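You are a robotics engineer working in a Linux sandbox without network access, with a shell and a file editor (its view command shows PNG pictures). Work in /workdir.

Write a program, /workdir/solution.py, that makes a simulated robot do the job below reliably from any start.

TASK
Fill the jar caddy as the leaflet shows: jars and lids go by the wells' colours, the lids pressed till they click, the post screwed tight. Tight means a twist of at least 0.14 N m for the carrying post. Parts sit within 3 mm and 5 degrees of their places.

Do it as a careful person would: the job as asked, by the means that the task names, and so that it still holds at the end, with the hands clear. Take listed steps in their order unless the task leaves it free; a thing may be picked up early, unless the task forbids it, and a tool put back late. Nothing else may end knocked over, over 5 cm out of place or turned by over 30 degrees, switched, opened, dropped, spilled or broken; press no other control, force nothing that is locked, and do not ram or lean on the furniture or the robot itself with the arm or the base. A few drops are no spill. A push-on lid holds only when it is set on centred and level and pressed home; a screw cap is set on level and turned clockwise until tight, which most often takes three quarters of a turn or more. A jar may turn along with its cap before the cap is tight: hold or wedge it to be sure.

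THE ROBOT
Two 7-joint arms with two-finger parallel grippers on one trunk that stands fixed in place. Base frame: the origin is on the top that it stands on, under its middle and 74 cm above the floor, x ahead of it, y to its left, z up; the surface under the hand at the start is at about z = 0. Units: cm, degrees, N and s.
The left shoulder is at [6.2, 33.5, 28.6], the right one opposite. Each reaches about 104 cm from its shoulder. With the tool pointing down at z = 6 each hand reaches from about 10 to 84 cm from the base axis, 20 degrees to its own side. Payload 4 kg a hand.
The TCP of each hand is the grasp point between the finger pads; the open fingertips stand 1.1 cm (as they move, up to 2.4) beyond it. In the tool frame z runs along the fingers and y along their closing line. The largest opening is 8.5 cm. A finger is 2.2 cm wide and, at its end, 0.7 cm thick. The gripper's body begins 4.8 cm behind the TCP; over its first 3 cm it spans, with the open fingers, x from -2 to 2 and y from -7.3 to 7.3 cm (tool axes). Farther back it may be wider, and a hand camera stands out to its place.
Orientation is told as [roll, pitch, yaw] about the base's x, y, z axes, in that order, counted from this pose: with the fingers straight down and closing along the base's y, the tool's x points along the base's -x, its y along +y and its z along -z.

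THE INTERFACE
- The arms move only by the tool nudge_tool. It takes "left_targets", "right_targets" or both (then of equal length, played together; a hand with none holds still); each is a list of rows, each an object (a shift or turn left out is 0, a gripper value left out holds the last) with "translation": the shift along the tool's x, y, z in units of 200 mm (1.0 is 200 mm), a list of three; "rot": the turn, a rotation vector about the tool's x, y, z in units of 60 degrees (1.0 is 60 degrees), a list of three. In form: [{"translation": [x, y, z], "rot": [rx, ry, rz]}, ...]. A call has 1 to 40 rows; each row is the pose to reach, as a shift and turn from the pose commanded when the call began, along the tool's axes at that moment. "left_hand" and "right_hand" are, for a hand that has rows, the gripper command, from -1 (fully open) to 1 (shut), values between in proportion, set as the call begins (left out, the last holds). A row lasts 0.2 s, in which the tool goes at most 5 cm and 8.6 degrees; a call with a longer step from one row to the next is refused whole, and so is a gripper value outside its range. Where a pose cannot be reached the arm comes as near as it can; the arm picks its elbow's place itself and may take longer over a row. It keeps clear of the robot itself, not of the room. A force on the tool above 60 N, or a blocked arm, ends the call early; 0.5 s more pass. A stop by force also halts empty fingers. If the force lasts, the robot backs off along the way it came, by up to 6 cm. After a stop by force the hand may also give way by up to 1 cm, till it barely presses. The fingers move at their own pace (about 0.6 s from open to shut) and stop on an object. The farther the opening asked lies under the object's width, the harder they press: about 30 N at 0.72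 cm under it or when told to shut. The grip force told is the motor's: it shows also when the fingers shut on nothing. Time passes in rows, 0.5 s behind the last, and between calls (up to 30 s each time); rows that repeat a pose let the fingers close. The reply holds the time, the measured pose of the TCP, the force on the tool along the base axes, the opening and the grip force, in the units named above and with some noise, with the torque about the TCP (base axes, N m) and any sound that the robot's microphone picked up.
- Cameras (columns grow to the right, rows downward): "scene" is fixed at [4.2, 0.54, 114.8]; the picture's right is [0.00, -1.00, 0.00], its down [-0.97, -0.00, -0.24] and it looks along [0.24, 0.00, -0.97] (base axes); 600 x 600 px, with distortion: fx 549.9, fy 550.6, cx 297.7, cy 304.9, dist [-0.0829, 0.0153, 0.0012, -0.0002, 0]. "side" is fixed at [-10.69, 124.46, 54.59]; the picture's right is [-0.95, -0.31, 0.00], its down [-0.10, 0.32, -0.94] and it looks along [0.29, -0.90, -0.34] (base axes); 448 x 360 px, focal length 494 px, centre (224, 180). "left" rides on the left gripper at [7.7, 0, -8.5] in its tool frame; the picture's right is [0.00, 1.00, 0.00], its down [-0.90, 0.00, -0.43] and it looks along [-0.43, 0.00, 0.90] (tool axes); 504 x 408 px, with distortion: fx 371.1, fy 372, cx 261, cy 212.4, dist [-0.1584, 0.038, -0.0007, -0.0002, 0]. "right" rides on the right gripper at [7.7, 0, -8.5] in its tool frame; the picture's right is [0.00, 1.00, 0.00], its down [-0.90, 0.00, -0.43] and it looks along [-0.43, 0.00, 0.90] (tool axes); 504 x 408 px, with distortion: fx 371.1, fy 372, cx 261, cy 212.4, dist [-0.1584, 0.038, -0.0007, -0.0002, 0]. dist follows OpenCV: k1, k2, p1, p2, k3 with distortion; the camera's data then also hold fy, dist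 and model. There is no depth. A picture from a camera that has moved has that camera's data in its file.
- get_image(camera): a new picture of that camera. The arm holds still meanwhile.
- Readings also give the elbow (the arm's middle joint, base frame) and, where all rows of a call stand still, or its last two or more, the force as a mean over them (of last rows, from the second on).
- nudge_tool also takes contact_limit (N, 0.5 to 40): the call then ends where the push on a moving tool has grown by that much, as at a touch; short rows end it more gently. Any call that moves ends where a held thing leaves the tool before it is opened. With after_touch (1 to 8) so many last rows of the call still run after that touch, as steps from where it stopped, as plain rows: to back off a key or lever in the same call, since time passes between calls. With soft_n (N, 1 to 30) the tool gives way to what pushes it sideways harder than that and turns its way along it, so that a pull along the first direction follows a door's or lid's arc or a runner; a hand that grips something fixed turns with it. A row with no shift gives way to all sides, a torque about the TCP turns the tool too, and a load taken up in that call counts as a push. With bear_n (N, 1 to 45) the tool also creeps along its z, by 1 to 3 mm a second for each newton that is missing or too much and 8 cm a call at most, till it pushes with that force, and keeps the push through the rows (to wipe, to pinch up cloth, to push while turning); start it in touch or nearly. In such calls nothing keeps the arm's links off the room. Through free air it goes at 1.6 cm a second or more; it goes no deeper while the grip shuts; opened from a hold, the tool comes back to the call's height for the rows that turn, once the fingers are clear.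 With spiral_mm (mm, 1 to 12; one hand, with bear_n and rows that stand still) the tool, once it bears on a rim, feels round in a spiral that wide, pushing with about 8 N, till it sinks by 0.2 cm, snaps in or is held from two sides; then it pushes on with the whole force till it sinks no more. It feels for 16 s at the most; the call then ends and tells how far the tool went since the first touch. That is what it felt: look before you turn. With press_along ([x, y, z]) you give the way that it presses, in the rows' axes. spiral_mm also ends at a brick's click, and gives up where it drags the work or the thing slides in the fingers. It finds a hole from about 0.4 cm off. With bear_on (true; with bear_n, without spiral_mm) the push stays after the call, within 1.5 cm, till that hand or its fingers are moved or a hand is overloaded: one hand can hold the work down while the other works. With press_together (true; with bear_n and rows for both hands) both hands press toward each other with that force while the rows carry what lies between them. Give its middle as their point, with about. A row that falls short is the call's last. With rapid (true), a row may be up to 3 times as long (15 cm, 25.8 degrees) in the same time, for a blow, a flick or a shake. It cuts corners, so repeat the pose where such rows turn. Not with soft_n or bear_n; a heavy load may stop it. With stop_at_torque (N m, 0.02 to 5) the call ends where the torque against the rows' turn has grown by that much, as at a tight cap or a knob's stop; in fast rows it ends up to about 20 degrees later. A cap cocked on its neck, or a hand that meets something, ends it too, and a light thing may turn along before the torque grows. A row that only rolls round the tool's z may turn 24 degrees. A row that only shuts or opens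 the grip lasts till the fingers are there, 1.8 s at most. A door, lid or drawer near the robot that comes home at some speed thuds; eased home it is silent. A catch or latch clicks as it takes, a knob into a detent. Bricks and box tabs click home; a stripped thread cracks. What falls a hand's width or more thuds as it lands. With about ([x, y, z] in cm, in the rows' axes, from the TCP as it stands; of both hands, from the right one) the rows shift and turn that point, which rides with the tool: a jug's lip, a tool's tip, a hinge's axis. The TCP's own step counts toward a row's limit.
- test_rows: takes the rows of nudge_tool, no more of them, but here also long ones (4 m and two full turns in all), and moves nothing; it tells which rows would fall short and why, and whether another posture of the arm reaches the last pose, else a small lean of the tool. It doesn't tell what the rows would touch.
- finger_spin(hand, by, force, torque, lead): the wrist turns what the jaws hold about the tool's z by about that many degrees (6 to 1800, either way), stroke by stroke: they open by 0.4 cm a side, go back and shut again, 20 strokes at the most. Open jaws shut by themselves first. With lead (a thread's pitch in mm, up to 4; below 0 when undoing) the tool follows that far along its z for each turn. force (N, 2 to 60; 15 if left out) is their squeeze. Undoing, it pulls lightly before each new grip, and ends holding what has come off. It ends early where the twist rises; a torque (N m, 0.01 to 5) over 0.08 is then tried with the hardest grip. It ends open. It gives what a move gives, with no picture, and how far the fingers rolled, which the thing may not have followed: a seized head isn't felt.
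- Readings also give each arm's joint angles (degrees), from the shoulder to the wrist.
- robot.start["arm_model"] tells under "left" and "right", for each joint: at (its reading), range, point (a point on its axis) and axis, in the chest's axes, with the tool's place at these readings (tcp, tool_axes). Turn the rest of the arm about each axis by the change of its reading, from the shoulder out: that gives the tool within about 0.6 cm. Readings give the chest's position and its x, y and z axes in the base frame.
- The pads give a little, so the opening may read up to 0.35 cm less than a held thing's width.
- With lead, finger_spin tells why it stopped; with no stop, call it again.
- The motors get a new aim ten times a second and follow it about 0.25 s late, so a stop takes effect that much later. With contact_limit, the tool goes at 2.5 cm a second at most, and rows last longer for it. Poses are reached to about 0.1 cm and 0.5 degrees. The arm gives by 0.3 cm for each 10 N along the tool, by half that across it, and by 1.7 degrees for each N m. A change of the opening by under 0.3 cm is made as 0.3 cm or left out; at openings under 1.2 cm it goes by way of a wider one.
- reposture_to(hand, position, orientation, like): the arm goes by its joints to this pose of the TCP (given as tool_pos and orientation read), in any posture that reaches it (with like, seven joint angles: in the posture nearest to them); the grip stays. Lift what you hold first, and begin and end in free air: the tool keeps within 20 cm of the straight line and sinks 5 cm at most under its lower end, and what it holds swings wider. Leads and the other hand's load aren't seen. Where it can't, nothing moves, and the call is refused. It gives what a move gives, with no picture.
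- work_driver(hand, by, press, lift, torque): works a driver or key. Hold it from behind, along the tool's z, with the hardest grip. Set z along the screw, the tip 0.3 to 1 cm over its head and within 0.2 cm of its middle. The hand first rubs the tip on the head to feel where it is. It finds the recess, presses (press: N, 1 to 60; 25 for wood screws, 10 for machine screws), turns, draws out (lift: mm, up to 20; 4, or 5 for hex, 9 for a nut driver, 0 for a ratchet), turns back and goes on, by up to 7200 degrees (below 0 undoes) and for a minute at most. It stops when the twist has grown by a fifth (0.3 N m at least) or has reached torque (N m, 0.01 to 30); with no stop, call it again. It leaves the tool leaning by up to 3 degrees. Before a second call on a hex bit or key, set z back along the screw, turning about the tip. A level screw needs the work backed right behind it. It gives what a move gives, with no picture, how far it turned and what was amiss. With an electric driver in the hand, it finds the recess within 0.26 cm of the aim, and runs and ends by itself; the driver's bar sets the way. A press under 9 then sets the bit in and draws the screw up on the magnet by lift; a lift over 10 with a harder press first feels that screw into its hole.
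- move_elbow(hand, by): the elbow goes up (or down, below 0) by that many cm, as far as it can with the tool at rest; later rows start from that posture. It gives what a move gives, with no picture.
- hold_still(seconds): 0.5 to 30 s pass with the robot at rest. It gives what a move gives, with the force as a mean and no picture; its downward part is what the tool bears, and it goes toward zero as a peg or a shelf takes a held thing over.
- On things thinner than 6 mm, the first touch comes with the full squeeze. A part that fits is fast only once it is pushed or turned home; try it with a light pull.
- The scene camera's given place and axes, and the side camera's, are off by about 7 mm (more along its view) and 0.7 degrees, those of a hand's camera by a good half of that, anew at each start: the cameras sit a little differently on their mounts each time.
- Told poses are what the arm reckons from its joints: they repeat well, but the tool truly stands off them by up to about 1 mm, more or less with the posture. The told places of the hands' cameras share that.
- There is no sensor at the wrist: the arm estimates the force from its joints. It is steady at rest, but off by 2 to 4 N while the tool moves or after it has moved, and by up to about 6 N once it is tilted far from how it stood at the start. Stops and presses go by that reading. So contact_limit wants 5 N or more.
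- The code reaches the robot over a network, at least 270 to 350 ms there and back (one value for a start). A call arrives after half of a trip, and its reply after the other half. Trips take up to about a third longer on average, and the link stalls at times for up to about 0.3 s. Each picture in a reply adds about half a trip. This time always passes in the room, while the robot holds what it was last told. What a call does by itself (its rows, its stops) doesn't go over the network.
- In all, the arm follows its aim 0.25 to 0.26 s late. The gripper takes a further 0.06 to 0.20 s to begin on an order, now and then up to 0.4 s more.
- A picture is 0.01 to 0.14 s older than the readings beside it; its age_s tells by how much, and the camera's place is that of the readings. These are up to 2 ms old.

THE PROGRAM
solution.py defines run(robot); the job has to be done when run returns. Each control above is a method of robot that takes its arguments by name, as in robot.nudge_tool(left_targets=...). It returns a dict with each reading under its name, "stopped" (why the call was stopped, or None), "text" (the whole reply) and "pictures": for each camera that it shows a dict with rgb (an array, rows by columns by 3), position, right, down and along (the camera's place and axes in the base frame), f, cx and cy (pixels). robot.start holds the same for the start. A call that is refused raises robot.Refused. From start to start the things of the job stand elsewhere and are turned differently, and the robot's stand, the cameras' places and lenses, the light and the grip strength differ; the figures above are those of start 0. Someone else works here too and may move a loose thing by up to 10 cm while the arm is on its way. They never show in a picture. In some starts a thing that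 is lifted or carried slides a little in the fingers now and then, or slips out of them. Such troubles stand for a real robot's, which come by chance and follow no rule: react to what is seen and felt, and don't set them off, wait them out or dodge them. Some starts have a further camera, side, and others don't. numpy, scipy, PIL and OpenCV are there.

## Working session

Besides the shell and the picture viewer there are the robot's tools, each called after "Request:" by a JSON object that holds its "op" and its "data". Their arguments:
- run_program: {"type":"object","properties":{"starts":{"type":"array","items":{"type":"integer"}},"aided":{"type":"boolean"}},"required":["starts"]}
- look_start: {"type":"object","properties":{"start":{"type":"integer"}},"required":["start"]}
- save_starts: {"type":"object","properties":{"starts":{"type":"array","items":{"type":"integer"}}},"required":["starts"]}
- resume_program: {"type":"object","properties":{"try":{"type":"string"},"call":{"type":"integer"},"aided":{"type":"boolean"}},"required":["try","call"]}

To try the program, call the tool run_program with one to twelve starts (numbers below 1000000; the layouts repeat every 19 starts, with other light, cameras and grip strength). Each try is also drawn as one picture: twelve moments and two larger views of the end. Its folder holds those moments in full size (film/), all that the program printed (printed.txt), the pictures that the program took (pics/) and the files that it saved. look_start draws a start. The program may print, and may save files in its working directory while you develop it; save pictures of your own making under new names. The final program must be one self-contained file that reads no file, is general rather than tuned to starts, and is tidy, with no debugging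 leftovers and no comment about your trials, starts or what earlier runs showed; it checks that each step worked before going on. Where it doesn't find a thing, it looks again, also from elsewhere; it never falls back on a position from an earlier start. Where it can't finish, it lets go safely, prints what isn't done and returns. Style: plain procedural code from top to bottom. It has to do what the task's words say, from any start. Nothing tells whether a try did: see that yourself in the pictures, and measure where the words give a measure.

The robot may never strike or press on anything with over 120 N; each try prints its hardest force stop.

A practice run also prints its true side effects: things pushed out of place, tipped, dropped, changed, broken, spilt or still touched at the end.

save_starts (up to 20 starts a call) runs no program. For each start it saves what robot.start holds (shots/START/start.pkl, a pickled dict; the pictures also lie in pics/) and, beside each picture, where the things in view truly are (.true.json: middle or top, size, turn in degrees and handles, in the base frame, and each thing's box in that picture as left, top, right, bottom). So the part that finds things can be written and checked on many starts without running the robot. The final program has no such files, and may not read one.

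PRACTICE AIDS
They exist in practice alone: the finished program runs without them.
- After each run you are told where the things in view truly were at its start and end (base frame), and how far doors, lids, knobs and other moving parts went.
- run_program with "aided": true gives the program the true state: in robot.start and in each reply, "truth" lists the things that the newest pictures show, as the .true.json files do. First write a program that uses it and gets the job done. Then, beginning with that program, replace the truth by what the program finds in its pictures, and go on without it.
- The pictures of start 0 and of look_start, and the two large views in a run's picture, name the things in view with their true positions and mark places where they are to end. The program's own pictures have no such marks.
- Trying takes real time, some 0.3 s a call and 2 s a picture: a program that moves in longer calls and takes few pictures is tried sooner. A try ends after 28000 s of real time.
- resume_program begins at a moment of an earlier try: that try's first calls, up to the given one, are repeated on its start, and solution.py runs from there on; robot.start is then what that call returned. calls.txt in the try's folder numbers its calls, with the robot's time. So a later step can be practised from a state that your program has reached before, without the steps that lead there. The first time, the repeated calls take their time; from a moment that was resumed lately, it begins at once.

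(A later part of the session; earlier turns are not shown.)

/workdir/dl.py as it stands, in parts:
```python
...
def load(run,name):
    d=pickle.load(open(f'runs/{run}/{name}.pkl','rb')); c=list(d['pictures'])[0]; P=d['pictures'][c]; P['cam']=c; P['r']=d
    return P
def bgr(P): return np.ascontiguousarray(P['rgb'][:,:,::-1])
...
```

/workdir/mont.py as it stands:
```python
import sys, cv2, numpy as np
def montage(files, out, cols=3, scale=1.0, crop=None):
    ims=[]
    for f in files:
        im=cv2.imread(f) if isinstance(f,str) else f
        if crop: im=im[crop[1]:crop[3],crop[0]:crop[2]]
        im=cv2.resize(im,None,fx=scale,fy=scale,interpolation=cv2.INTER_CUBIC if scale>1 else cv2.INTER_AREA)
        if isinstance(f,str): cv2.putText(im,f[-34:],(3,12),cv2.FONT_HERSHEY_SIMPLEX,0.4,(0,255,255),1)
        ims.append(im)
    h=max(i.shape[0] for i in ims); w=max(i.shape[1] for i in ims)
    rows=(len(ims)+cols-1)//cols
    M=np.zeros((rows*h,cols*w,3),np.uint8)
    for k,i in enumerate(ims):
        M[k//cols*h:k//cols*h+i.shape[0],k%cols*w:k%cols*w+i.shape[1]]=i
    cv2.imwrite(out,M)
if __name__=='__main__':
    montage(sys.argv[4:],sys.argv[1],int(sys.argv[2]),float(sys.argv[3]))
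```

Request:
{"op": "run_program", "data": {"starts": [31,32,33,34,35,36,37,38,48], "aided": true}}

```text
start 31: the program ran to its end; ended at 144 s after 53 calls; force stops 0; side effects: none; picture: runs/013_start31/film.png
truly, at the start (base frame, cm): jar caddy middle [32.2, 9.0, 2.3], turned -9.0 degrees; caper jar middle [29.0, 51.2, 3.8], turned 10.0 degrees; pistachio jar middle [40.7, 41.3, 3.8], turned -2.0 degrees; lemon zest jar middle [8.3, 43.4, 3.0], turned 69.0 degrees; chilli jar middle [32.0, 33.7, 3.8], turned -90.0 degrees; garlic jar middle [23.0, 42.2, 3.8], turned -90.0 degrees; pepper jar middle [42.7, 23.2, 2.1], turned -174.0 degrees; salt jar middle [29.3, 42.8, 3.8], turned -89.0 degrees; cumin jar middle [20.3, 32.8, 3.8], turned 131.0 degrees; teal lid middle [32.2, -26.1, 1.6], turned 92.0 degrees; green lid middle [16.9, -28.6, 1.3], turned 12.0 degrees; yellow lid middle [40.9, -17.3, 1.6], turned 92.0 degrees; red lid middle [21.2, -5.4, 1.6], turned 172.0 degrees; purple lid middle [43.2, -9.4, 1.6], turned 23.0 degrees; black lid middle [31.6, -9.1, 1.6], turned 92.0 degrees; blue lid middle [22.9, -17.9, 1.6], turned 92.0 degrees
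truly, at the end (base frame, cm): jar caddy middle [32.2, 9.0, 2.3], turned -9.0 degrees; caper jar middle [29.0, 51.2, 3.8], turned 10.0 degrees; pistachio jar middle [40.7, 41.3, 3.8], turned -2.0 degrees; lemon zest jar middle [8.3, 43.4, 3.0], turned 69.0 degrees; chilli jar middle [32.0, 33.7, 3.8], turned -90.0 degrees; garlic jar middle [23.0, 42.2, 3.8], turned -90.0 degrees; pepper jar middle [42.7, 23.2, 2.1], turned -174.0 degrees; salt jar middle [29.3, 42.8, 3.8], turned -89.0 degrees; cumin jar middle [20.3, 32.8, 3.8], turned 131.0 degrees; teal lid middle [32.2, -26.1, 1.6], turned 92.0 degrees; green lid middle [16.9, -28.6, 1.3], turned 12.0 degrees; yellow lid middle [40.9, -17.3, 1.6], turned 92.0 degrees; red lid middle [21.2, -5.4, 1.6], turned 172.0 degrees; purple lid middle [43.2, -9.4, 1.6], turned 23.0 degrees; black lid middle [31.6, -9.1, 1.6], turned 92.0 degrees; blue lid middle [22.9, -17.9, 1.6], turned 92.0 degrees

start 32: the program ran to its end; ended at 145 s after 53 calls; force stops 0; side effects: none; picture: runs/013_start32/film.png
truly, at the start (base frame, cm): jar caddy middle [36.4, -7.1, 2.3], turned -89.0 degrees; caper jar middle [41.8, 31.4, 3.8], turned -131.0 degrees; pistachio jar middle [47.0, 24.4, 3.8], turned 67.0 degrees; lemon zest jar middle [26.8, 34.9, 3.8], turned 57.0 degrees; chilli jar middle [35.1, 12.0, 3.8], turned 56.0 degrees; garlic jar middle [17.7, 26.5, 2.1], turned -85.0 degrees; pepper jar middle [47.4, 16.2, 3.8], turned -173.0 degrees; salt jar middle [38.9, 24.3, 3.8], turned 117.0 degrees; cumin jar middle [18.5, 11.4, 3.0], turned -97.0 degrees; teal lid middle [39.0, -40.3, 1.6], turned 51.0 degrees; green lid middle [21.2, -44.7, 1.2], turned 9.0 degrees; yellow lid middle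 [46.0, -37.2, 1.6], turned 90.0 degrees; red lid middle [18.8, -31.2, 0.8], turned 93.0 degrees; purple lid middle [47.6, -26.4, 1.6], turned 37.0 degrees; black lid middle [35.8, -25.0, 1.6], turned 81.0 degrees; blue lid middle [28.0, -37.2, 1.6], turned 90.0 degrees
truly, at the end (base frame, cm): jar caddy middle [36.4, -7.1, 2.3], turned -89.0 degrees; caper jar middle [41.8, 31.4, 3.8], turned -131.0 degrees; pistachio jar middle [47.0, 24.4, 3.8], turned 67.0 degrees; lemon zest jar middle [26.8, 34.9, 3.8], turned 57.0 degrees; chilli jar middle [35.1, 12.0, 3.8], turned 56.0 degrees; garlic jar middle [17.7, 26.5, 2.1], turned -85.0 degrees; pepper jar middle [47.4, 16.2, 3.8], turned -173.0 degrees; salt jar middle [38.9, 24.3, 3.8], turned 117.0 degrees; cumin jar middle [18.5, 11.4, 3.0], turned -97.0 degrees; teal lid middle [39.0, -40.3, 1.6], turned 51.0 degrees; green lid middle [21.2, -44.7, 1.2], turned 9.0 degrees; yellow lid middle [46.0, -37.2, 1.6], turned 90.0 degrees; red lid middle [18.8, -31.2, 0.8], turned 93.0 degrees; purple lid middle [47.6, -26.4, 1.6], turned 37.0 degrees; black lid middle [35.8, -25.0, 1.6], turned 81.0 degrees; blue lid middle [28.0, -37.2, 1.6], turned 90.0 degrees

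start 33: the program ran to its end; ended at 146 s after 53 calls; force stops 0; side effects: none; picture: runs/013_start33/film.png
truly, at the start (base frame, cm): jar caddy middle [35.8, 12.2, 2.3], turned -97.0 degrees; caper jar middle [36.6, 50.7, 3.8], turned -96.0 degrees; pistachio jar middle [44.6, 38.7, 3.8], turned 104.0 degrees; lemon zest jar middle [28.8, 55.7, 3.8], turned 59.0 degrees; chilli jar middle [34.6, 37.5, 3.8], turned 169.0 degrees; garlic jar middle [26.7, 43.2, 3.8], turned -96.0 degrees; pepper jar middle [44.7, 30.5, 3.8], turned 100.0 degrees; salt jar middle [43.1, 47.4, 3.8], turned 4.0 degrees; cumin jar middle [26.3, 31.4, 3.8], turned -133.0 degrees; teal lid middle [40.2, -29.3, 1.6], turned 160.0 degrees; green lid middle [22.0, -26.8, 1.6], turned 72.0 degrees; yellow lid middle [42.0, -15.9, 1.6], turned -99.0 degrees; red lid middle [26.0, -9.3, 1.6], turned 91.0 degrees; purple lid middle [44.0, -9.1, 1.6], turned 91.0 degrees; black lid middle [35.0, -9.2, 1.6], turned 91.0 degrees; blue lid middle [26.1, -17.8, 1.6], turned 91.0 degrees
truly, at the end (base frame, cm): jar caddy middle [35.8, 12.2, 2.3], turned -97.0 degrees; caper jar middle [36.6, 50.7, 3.8], turned -96.0 degrees; pistachio jar middle [44.6, 38.7, 3.8], turned 104.0 degrees; lemon zest jar middle [28.8, 55.7, 3.8], turned 59.0 degrees; chilli jar middle [34.6, 37.5, 3.8], turned 169.0 degrees; garlic jar middle [26.7, 43.2, 3.8], turned -96.0 degrees; pepper jar middle [44.7, 30.5, 3.8], turned 100.0 degrees; salt jar middle [43.1, 47.4, 3.8], turned 4.0 degrees; cumin jar middle [26.3, 31.4, 3.8], turned -133.0 degrees; teal lid middle [40.2, -29.3, 1.6], turned 160.0 degrees; green lid middle [22.0, -26.8, 1.6], turned 72.0 degrees; yellow lid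 middle [42.0, -15.9, 1.6], turned -99.0 degrees; red lid middle [26.0, -9.3, 1.6], turned 91.0 degrees; purple lid middle [44.0, -9.1, 1.6], turned 91.0 degrees; black lid middle [35.0, -9.2, 1.6], turned 91.0 degrees; blue lid middle [26.1, -17.8, 1.6], turned 91.0 degrees

start 34: the program ran to its end; ended at 144 s after 53 calls; force stops 0; side effects: none; picture: runs/013_start34/film.png
truly, at the start (base frame, cm): jar caddy middle [39.8, -11.1, 2.3], turned -88.0 degrees; caper jar middle [37.6, 22.3, 3.8], turned -61.0 degrees; pistachio jar middle [42.1, 15.1, 3.8], turned -86.0 degrees; lemon zest jar middle [25.7, 17.8, 3.8], turned 150.0 degrees; chilli jar middle [37.0, 8.7, 3.8], turned -90.0 degrees; garlic jar middle [10.7, 6.7, 3.0], turned 116.0 degrees; pepper jar middle [43.7, 7.0, 3.8], turned 61.0 degrees; salt jar middle [34.3, 14.5, 3.8], turned 167.0 degrees; cumin jar middle [17.0, 7.2, 2.1], turned 89.0 degrees; teal lid middle [38.8, -48.7, 1.6], turned -42.0 degrees; green lid middle [22.1, -47.1, 1.6], turned -84.0 degrees; yellow lid middle [47.1, -38.7, 1.6], turned -14.0 degrees; red lid middle [22.0, -29.4, 1.6], turned 22.0 degrees; purple lid middle [46.9, -31.4, 1.6], turned -68.0 degrees; black lid middle [35.2, -32.3, 1.6], turned 85.0 degrees; blue lid middle [14.7, -41.5, 0.8], turned 138.0 degrees
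truly, at the end (base frame, cm): jar caddy middle [39.8, -11.1, 2.3], turned -88.0 degrees; caper jar middle [37.6, 22.3, 3.8], turned -61.0 degrees; pistachio jar middle [42.1, 15.1, 3.8], turned -86.0 degrees; lemon zest jar middle [25.7, 17.8, 3.8], turned 150.0 degrees; chilli jar middle [37.0, 8.7, 3.8], turned -90.0 degrees; garlic jar middle [10.7, 6.7, 3.0], turned 116.0 degrees; pepper jar middle [43.7, 7.0, 3.8], turned 61.0 degrees; salt jar middle [34.3, 14.5, 3.8], turned 167.0 degrees; cumin jar middle [17.0, 7.2, 2.1], turned 89.0 degrees; teal lid middle [38.8, -48.7, 1.6], turned -42.0 degrees; green lid middle [22.1, -47.1, 1.6], turned -84.0 degrees; yellow lid middle [47.1, -38.7, 1.6], turned -14.0 degrees; red lid middle [22.0, -29.4, 1.6], turned 22.0 degrees; purple lid middle [46.9, -31.4, 1.6], turned -68.0 degrees; black lid middle [35.2, -32.3, 1.6], turned 85.0 degrees; blue lid middle [14.7, -41.5, 0.8], turned 138.0 degrees

start 35: the program ran to its end; ended at 143 s after 53 calls; force stops 0; side effects: none; picture: runs/013_start35/film.png
truly, at the start (base frame, cm): jar caddy middle [36.4, -13.2, 2.3], turned -86.0 degrees; caper jar middle [34.1, 24.6, 3.8], turned 148.0 degrees; pistachio jar middle [46.9, 21.7, 3.8], turned 149.0 degrees; lemon zest jar middle [14.1, 25.0, 3.0], turned 57.0 degrees; chilli jar middle [35.9, 6.9, 3.8], turned -61.0 degrees; garlic jar middle [27.9, 18.1, 3.8], turned -88.0 degrees; pepper jar middle [47.6, 14.6, 3.8], turned 87.0 degrees; salt jar middle [36.0, 17.3, 3.8], turned -31.0 degrees; cumin jar middle [24.4, 11.6, 3.8], turned -151.0 degrees; teal lid middle [35.7, -51.0, 1.6], turned 90.0 degrees; green lid middle [7.6, -50.8, 0.8], turned 59.0 degrees; yellow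 lid middle [44.6, -42.5, 1.6], turned 90.0 degrees; red lid middle [20.4, -30.8, 1.3], turned 33.0 degrees; purple lid middle [44.3, -35.1, 1.6], turned 9.0 degrees; black lid middle [35.6, -34.0, 1.6], turned 90.0 degrees; blue lid middle [22.7, -41.8, 1.6], turned 58.0 degrees
truly, at the end (base frame, cm): jar caddy middle [36.4, -13.2, 2.3], turned -86.0 degrees; caper jar middle [34.1, 24.6, 3.8], turned 148.0 degrees; pistachio jar middle [46.9, 21.7, 3.8], turned 149.0 degrees; lemon zest jar middle [14.1, 25.0, 3.0], turned 57.0 degrees; chilli jar middle [35.9, 6.9, 3.8], turned -61.0 degrees; garlic jar middle [27.9, 18.1, 3.8], turned -88.0 degrees; pepper jar middle [47.6, 14.6, 3.8], turned 87.0 degrees; salt jar middle [36.0, 17.3, 3.8], turned -31.0 degrees; cumin jar middle [24.4, 11.6, 3.8], turned -151.0 degrees; teal lid middle [35.7, -51.0, 1.6], turned 90.0 degrees; green lid middle [7.6, -50.8, 0.8], turned 59.0 degrees; yellow lid middle [44.6, -42.5, 1.6], turned 90.0 degrees; red lid middle [20.4, -30.8, 1.3], turned 33.0 degrees; purple lid middle [44.3, -35.1, 1.6], turned 9.0 degrees; black lid middle [35.6, -34.0, 1.6], turned 90.0 degrees; blue lid middle [22.7, -41.8, 1.6], turned 58.0 degrees

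start 36: the program ran to its end; ended at 143 s after 53 calls; force stops 0; side effects: none; picture: runs/013_start36/film.png
truly, at the start (base frame, cm): jar caddy middle [38.9, 7.9, 2.3], turned -87.0 degrees; caper jar middle [41.1, 47.0, 3.8], turned 51.0 degrees; pistachio jar middle [43.7, 38.7, 3.8], turned 1.0 degrees; lemon zest jar middle [26.2, 50.2, 3.8], turned 161.0 degrees; chilli jar middle [37.3, 30.4, 3.8], turned 41.0 degrees; garlic jar middle [24.9, 39.1, 3.8], turned -148.0 degrees; pepper jar middle [45.1, 28.4, 3.8], turned -94.0 degrees; salt jar middle [36.7, 37.5, 3.8], turned -94.0 degrees; cumin jar middle [19.7, 27.7, 3.4], turned 156.0 degrees; teal lid middle [35.5, -31.3, 1.6], turned -147.0 degrees; green lid middle [28.0, -30.7, 1.6], turned 90.0 degrees; yellow lid middle [44.4, -22.5, 1.6], turned 45.0 degrees; red lid middle [16.5, -10.4, 0.8], turned -32.0 degrees; purple lid middle [43.0, -14.1, 1.6], turned -171.0 degrees; black lid middle [33.2, -13.5, 1.6], turned -126.0 degrees; blue lid middle [18.1, -24.1, 0.8], turned -43.0 degrees
truly, at the end (base frame, cm): jar caddy middle [38.9, 7.9, 2.3], turned -87.0 degrees; caper jar middle [41.1, 47.0, 3.8], turned 51.0 degrees; pistachio jar middle [43.7, 38.7, 3.8], turned 1.0 degrees; lemon zest jar middle [26.2, 50.2, 3.8], turned 161.0 degrees; chilli jar middle [37.3, 30.4, 3.8], turned 41.0 degrees; garlic jar middle [24.9, 39.1, 3.8], turned -148.0 degrees; pepper jar middle [45.1, 28.4, 3.8], turned -94.0 degrees; salt jar middle [36.7, 37.5, 3.8], turned -94.0 degrees; cumin jar middle [19.7, 27.7, 3.4], turned 156.0 degrees; teal lid middle [35.5, -31.3, 1.6], turned -147.0 degrees; green lid middle [28.0, -30.7, 1.6], turned 90.0 degrees; yellow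 lid middle [44.4, -22.5, 1.6], turned 45.0 degrees; red lid middle [16.5, -10.4, 0.8], turned -32.0 degrees; purple lid middle [43.0, -14.1, 1.6], turned -171.0 degrees; black lid middle [33.2, -13.5, 1.6], turned -126.0 degrees; blue lid middle [18.1, -24.1, 0.8], turned -43.0 degrees

start 37: the program ran to its end; ended at 144 s after 53 calls; force stops 0; side effects: none; picture: runs/013_start37/film.png
truly, at the start (base frame, cm): jar caddy middle [34.4, 10.8, 2.3], turned -8.0 degrees; caper jar middle [32.5, 50.4, 3.8], turned 80.0 degrees; pistachio jar middle [47.2, 38.1, 3.8], turned -93.0 degrees; lemon zest jar middle [16.5, 44.9, 3.0], turned 48.0 degrees; chilli jar middle [34.6, 30.6, 3.8], turned 92.0 degrees; garlic jar middle [22.6, 35.7, 3.8], turned 80.0 degrees; pepper jar middle [43.8, 28.9, 3.8], turned -92.0 degrees; salt jar middle [37.7, 36.8, 3.8], turned -32.0 degrees; cumin jar middle [25.8, 29.5, 3.8], turned -92.0 degrees; teal lid middle [36.7, -30.9, 1.6], turned 90.0 degrees; green lid middle [28.0, -30.7, 1.6], turned 90.0 degrees; yellow lid middle [46.0, -22.2, 1.6], turned 90.0 degrees; red lid middle [16.4, -11.6, 0.8], turned -44.0 degrees; purple lid middle [45.0, -10.2, 1.6], turned -152.0 degrees; black lid middle [32.2, -12.1, 1.6], turned 1.0 degrees; blue lid middle [8.3, -24.6, 0.8], turned 175.0 degrees
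truly, at the end (base frame, cm): jar caddy middle [34.4, 10.8, 2.3], turned -8.0 degrees; caper jar middle [32.5, 50.4, 3.8], turned 80.0 degrees; pistachio jar middle [47.2, 38.1, 3.8], turned -93.0 degrees; lemon zest jar middle [16.5, 44.9, 3.0], turned 48.0 degrees; chilli jar middle [34.6, 30.6, 3.8], turned 92.0 degrees; garlic jar middle [22.6, 35.7, 3.8], turned 80.0 degrees; pepper jar middle [43.8, 28.9, 3.8], turned -92.0 degrees; salt jar middle [37.7, 36.8, 3.8], turned -32.0 degrees; cumin jar middle [25.8, 29.5, 3.8], turned -92.0 degrees; teal lid middle [36.7, -30.9, 1.6], turned 90.0 degrees; green lid middle [28.0, -30.7, 1.6], turned 90.0 degrees; yellow lid middle [46.0, -22.2, 1.6], turned 90.0 degrees; red lid middle [16.4, -11.6, 0.8], turned -44.0 degrees; purple lid middle [45.0, -10.2, 1.6], turned -152.0 degrees; black lid middle [32.2, -12.1, 1.6], turned 1.0 degrees; blue lid middle [8.3, -24.6, 0.8], turned 175.0 degrees

start 38: the program ran to its end; ended at 138 s after 53 calls; force stops 0; side effects: none; picture: runs/013_start38/film.png
truly, at the start (base frame, cm): jar caddy middle [34.9, -2.3, 2.3], turned -14.0 degrees; caper jar middle [40.4, 33.8, 3.8], turned 103.0 degrees; pistachio jar middle [43.2, 27.6, 3.8], turned -102.0 degrees; lemon zest jar middle [26.2, 46.5, 2.1], turned -8.0 degrees; chilli jar middle [34.7, 19.0, 3.8], turned -171.0 degrees; garlic jar middle [17.0, 27.5, 3.0], turned 83.0 degrees; pepper jar middle [46.2, 16.8, 3.8], turned -90.0 degrees; salt jar middle [37.0, 27.2, 3.8], turned -90.0 degrees; cumin jar middle [28.0, 18.7, 3.8], turned -90.0 degrees; teal lid middle [40.1, -44.1, 1.6], turned -22.0 degrees; green lid middle [28.0, -35.3, 1.6], turned -71.0 degrees; yellow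 lid middle [47.3, -33.0, 1.6], turned -115.0 degrees; red lid middle [28.0, -23.7, 1.6], turned 90.0 degrees; purple lid middle [43.6, -21.7, 1.6], turned 108.0 degrees; black lid middle [37.0, -23.7, 1.6], turned 90.0 degrees; blue lid middle [15.9, -30.3, 0.8], turned -5.0 degrees
truly, at the end (base frame, cm): jar caddy middle [34.9, -2.3, 2.3], turned -14.0 degrees; caper jar middle [40.4, 33.8, 3.8], turned 103.0 degrees; pistachio jar middle [43.2, 27.6, 3.8], turned -102.0 degrees; lemon zest jar middle [26.2, 46.5, 2.1], turned -8.0 degrees; chilli jar middle [34.7, 19.0, 3.8], turned -171.0 degrees; garlic jar middle [17.0, 27.5, 3.0], turned 83.0 degrees; pepper jar middle [46.2, 16.8, 3.8], turned -90.0 degrees; salt jar middle [37.0, 27.2, 3.8], turned -90.0 degrees; cumin jar middle [28.0, 18.7, 3.8], turned -90.0 degrees; teal lid middle [40.1, -44.1, 1.6], turned -22.0 degrees; green lid middle [28.0, -35.3, 1.6], turned -71.0 degrees; yellow lid middle [47.3, -33.0, 1.6], turned -115.0 degrees; red lid middle [28.0, -23.7, 1.6], turned 90.0 degrees; purple lid middle [43.6, -21.7, 1.6], turned 108.0 degrees; black lid middle [37.0, -23.7, 1.6], turned 90.0 degrees; blue lid middle [15.9, -30.3, 0.8], turned -5.0 degrees

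start 48: the program ran to its end; ended at 143 s after 53 calls; force stops 0; side effects: none; picture: runs/013_start48/film.png
truly, at the start (base frame, cm): jar caddy middle [35.8, 8.9, 2.3], turned 16.0 degrees; caper jar middle [42.0, 45.0, 3.8], turned -176.0 degrees; pistachio jar middle [47.9, 39.3, 3.8], turned -43.0 degrees; lemon zest jar middle [16.3, 40.3, 2.1], turned -97.0 degrees; chilli jar middle [37.1, 25.5, 3.8], turned 104.0 degrees; garlic jar middle [23.5, 39.4, 3.8], turned 122.0 degrees; pepper jar middle [46.1, 30.9, 3.8], turned 78.0 degrees; salt jar middle [34.9, 37.2, 3.8], turned -102.0 degrees; cumin jar middle [22.3, 31.1, 3.8], turned -160.0 degrees; teal lid middle [36.5, -32.1, 1.6], turned 86.0 degrees; green lid middle [26.4, -34.7, 1.6], turned -131.0 degrees; yellow lid middle [46.1, -24.2, 1.6], turned 86.0 degrees; red lid middle [23.5, -9.9, 1.3], turned 20.0 degrees; purple lid middle [46.9, -12.4, 1.6], turned 28.0 degrees; black lid middle [37.7, -11.6, 1.6], turned -152.0 degrees; blue lid middle [22.6, -24.5, 1.5], turned 100.0 degrees
truly, at the end (base frame, cm): jar caddy middle [35.8, 8.9, 2.3], turned 16.0 degrees; caper jar middle [42.0, 45.0, 3.8], turned -176.0 degrees; pistachio jar middle [47.9, 39.3, 3.8], turned -43.0 degrees; lemon zest jar middle [16.3, 40.3, 2.1], turned -97.0 degrees; chilli jar middle [37.1, 25.5, 3.8], turned 104.0 degrees; garlic jar middle [23.5, 39.4, 3.8], turned 122.0 degrees; pepper jar middle [46.1, 30.9, 3.8], turned 78.0 degrees; salt jar middle [34.9, 37.2, 3.8], turned -102.0 degrees; cumin jar middle [22.3, 31.1, 3.8], turned -160.0 degrees; teal lid middle [36.5, -32.1, 1.6], turned 86.0 degrees; green lid middle [26.4, -34.7, 1.6], turned -131.0 degrees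; yellow lid middle [46.1, -24.2, 1.6], turned 86.0 degrees; red lid middle [23.5, -9.9, 1.3], turned 20.0 degrees; purple lid middle [46.9, -12.4, 1.6], turned 28.0 degrees; black lid middle [37.7, -11.6, 1.6], turned -152.0 degrees; blue lid middle [22.6, -24.5, 1.5], turned 100.0 degrees
```

```bash
cd /workdir && cat >> dl.py <<'E'
import glob
def survey(s):
    return pickle.load(open(glob.glob(f'runs/01[23]_start{s}/log.pkl')[0],'rb'))
STARTS=[38,20,21,22,23,24,25,26,27,28,48,30,31,32,33,34,35,36,37]
E
python -c "
from dl import *
from mont import *
ims=[]
for s in STARTS[:10]:
    L=survey(s); ims+=[bgr(L[5]),bgr(L[12+2]),bgr(L[7])]
montage(ims,'v/a.png',6,0.64)
ims=[]
for s in STARTS[10:]:
    L=survey(s); ims+=[bgr(L[5]),bgr(L[12+2]),bgr(L[7])]
montage(ims,'v/b.png',6,0.64)
"
```

```text
(no output)
```

View /workdir/v/a.png

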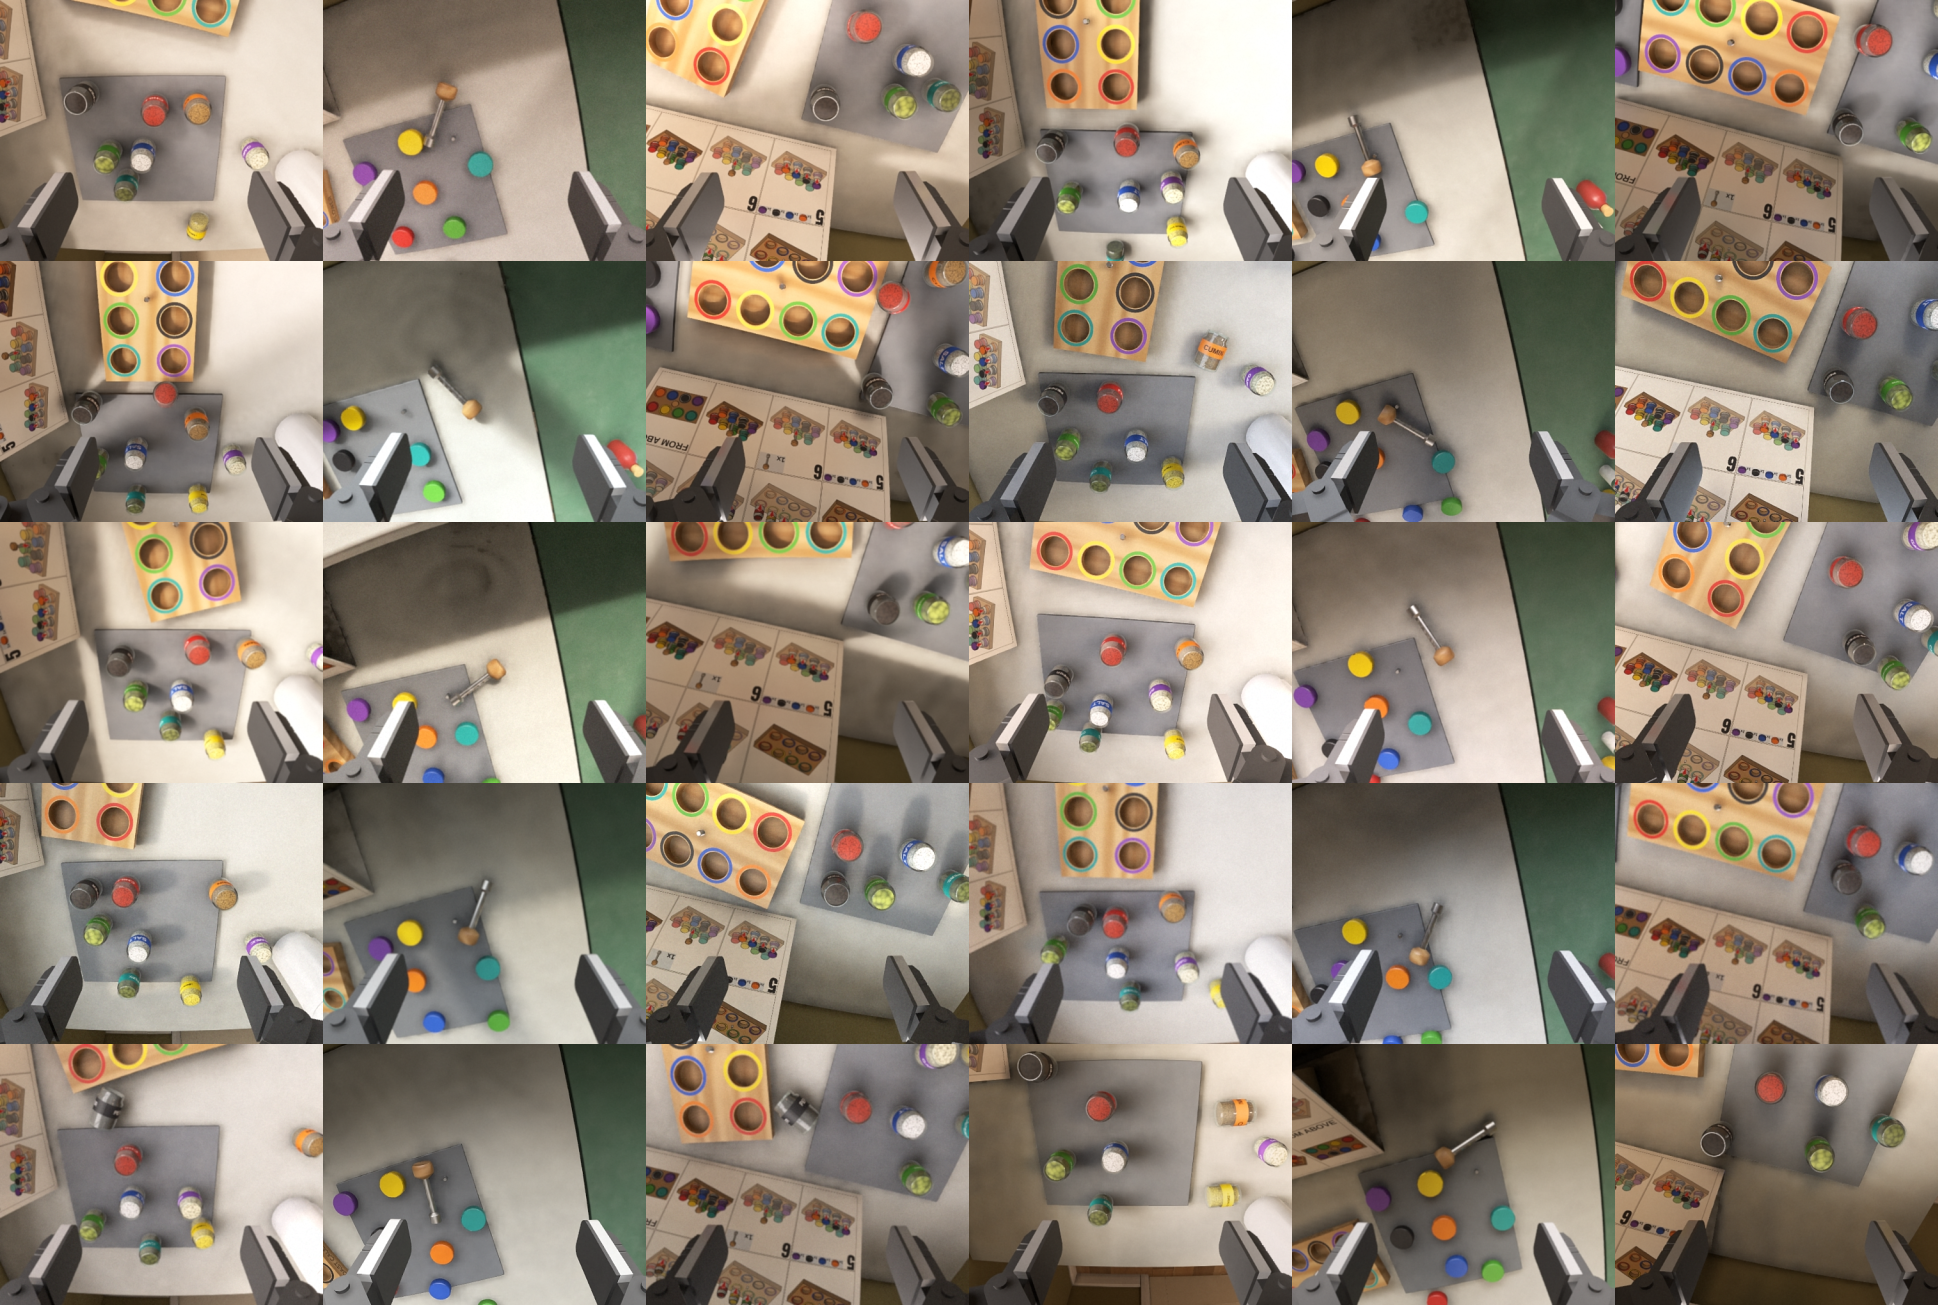

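View /workdir/v/b.png

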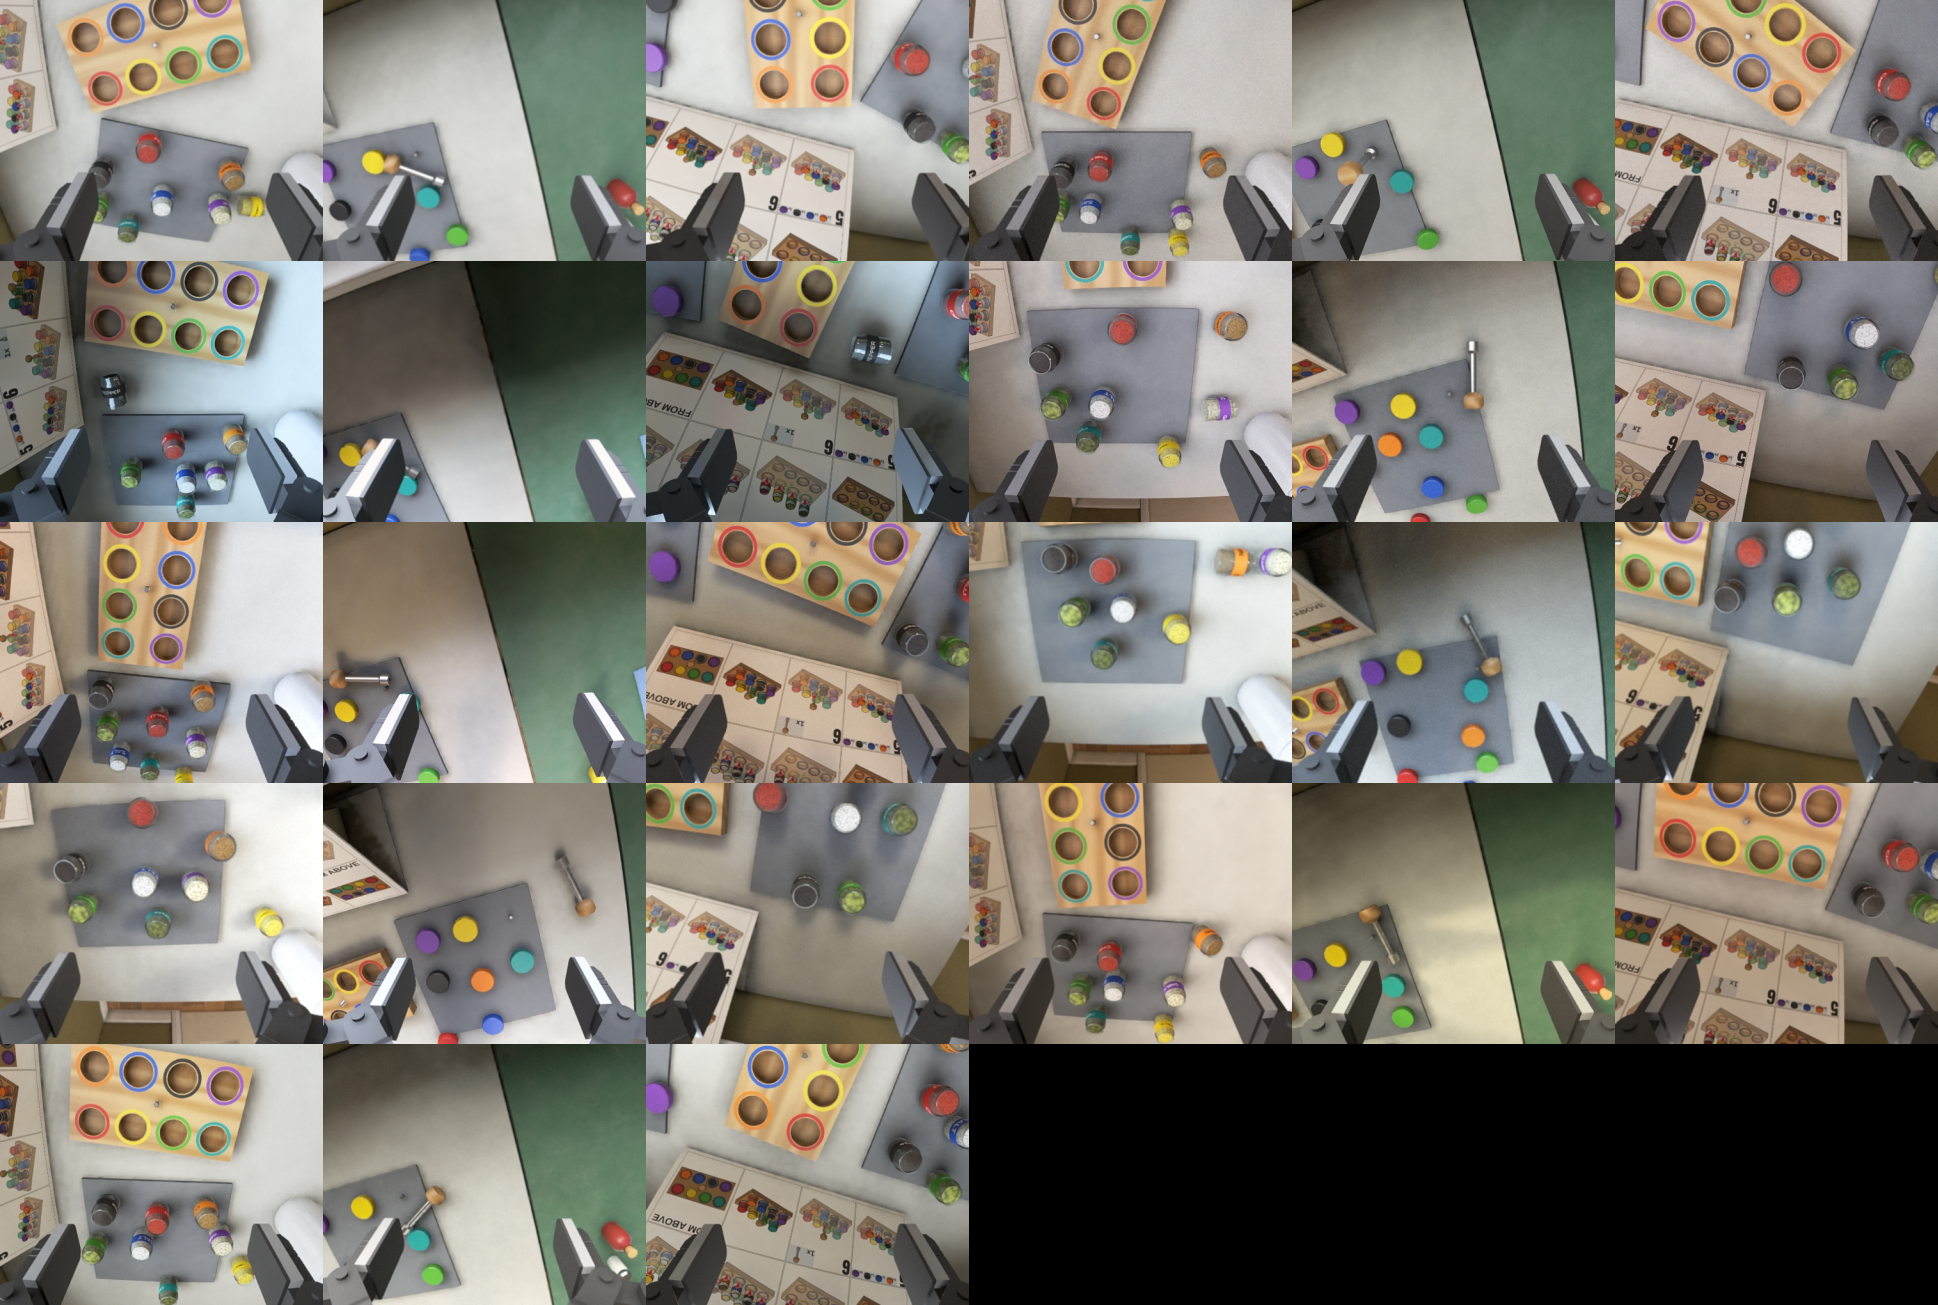

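```bash
cd /workdir && ls runs/005_start0 runs/009_start0 runs/007_start0 runs/006_start0 runs/010_start0 | tr '\n' ' '; python -c "
from dl import *
from mont import *
ims=[bgr(load('005_start0',n)) for n in ['j0','j1','j2','j3','l0','l1','l2','l3']]+[bgr(load('004_start0',n)) for n in ['jar0','jar1','post0','post1']]
montage(ims,'v/a.png',4,0.95)
"
```

```text
runs/005_start0: calls.txt film film.png j0.pkl j1.pkl j2.pkl j3.pkl l0.pkl l1.pkl l2.pkl l3.pkl pics printed.txt solution.py  runs/006_start0: calls.txt film film.png p0.pkl p1.pkl p2.pkl p3.pkl p4.pkl p5.pkl p6.pkl p7.pkl pics printed.txt solution.py  runs/007_start0: calls.txt film film.png pics printed.txt q0.pkl q1.pkl q2.pkl solution.py  runs/009_start0: calls.txt film film.png pics printed.txt q3.pkl q4.pkl solution.py  runs/010_start0: calls.txt film film.png pics printed.txt r0.pkl r1.pkl r2.pkl r3.pkl r4.pkl r5.pkl s0.pkl s1.pkl s2.pkl solution.py 
```

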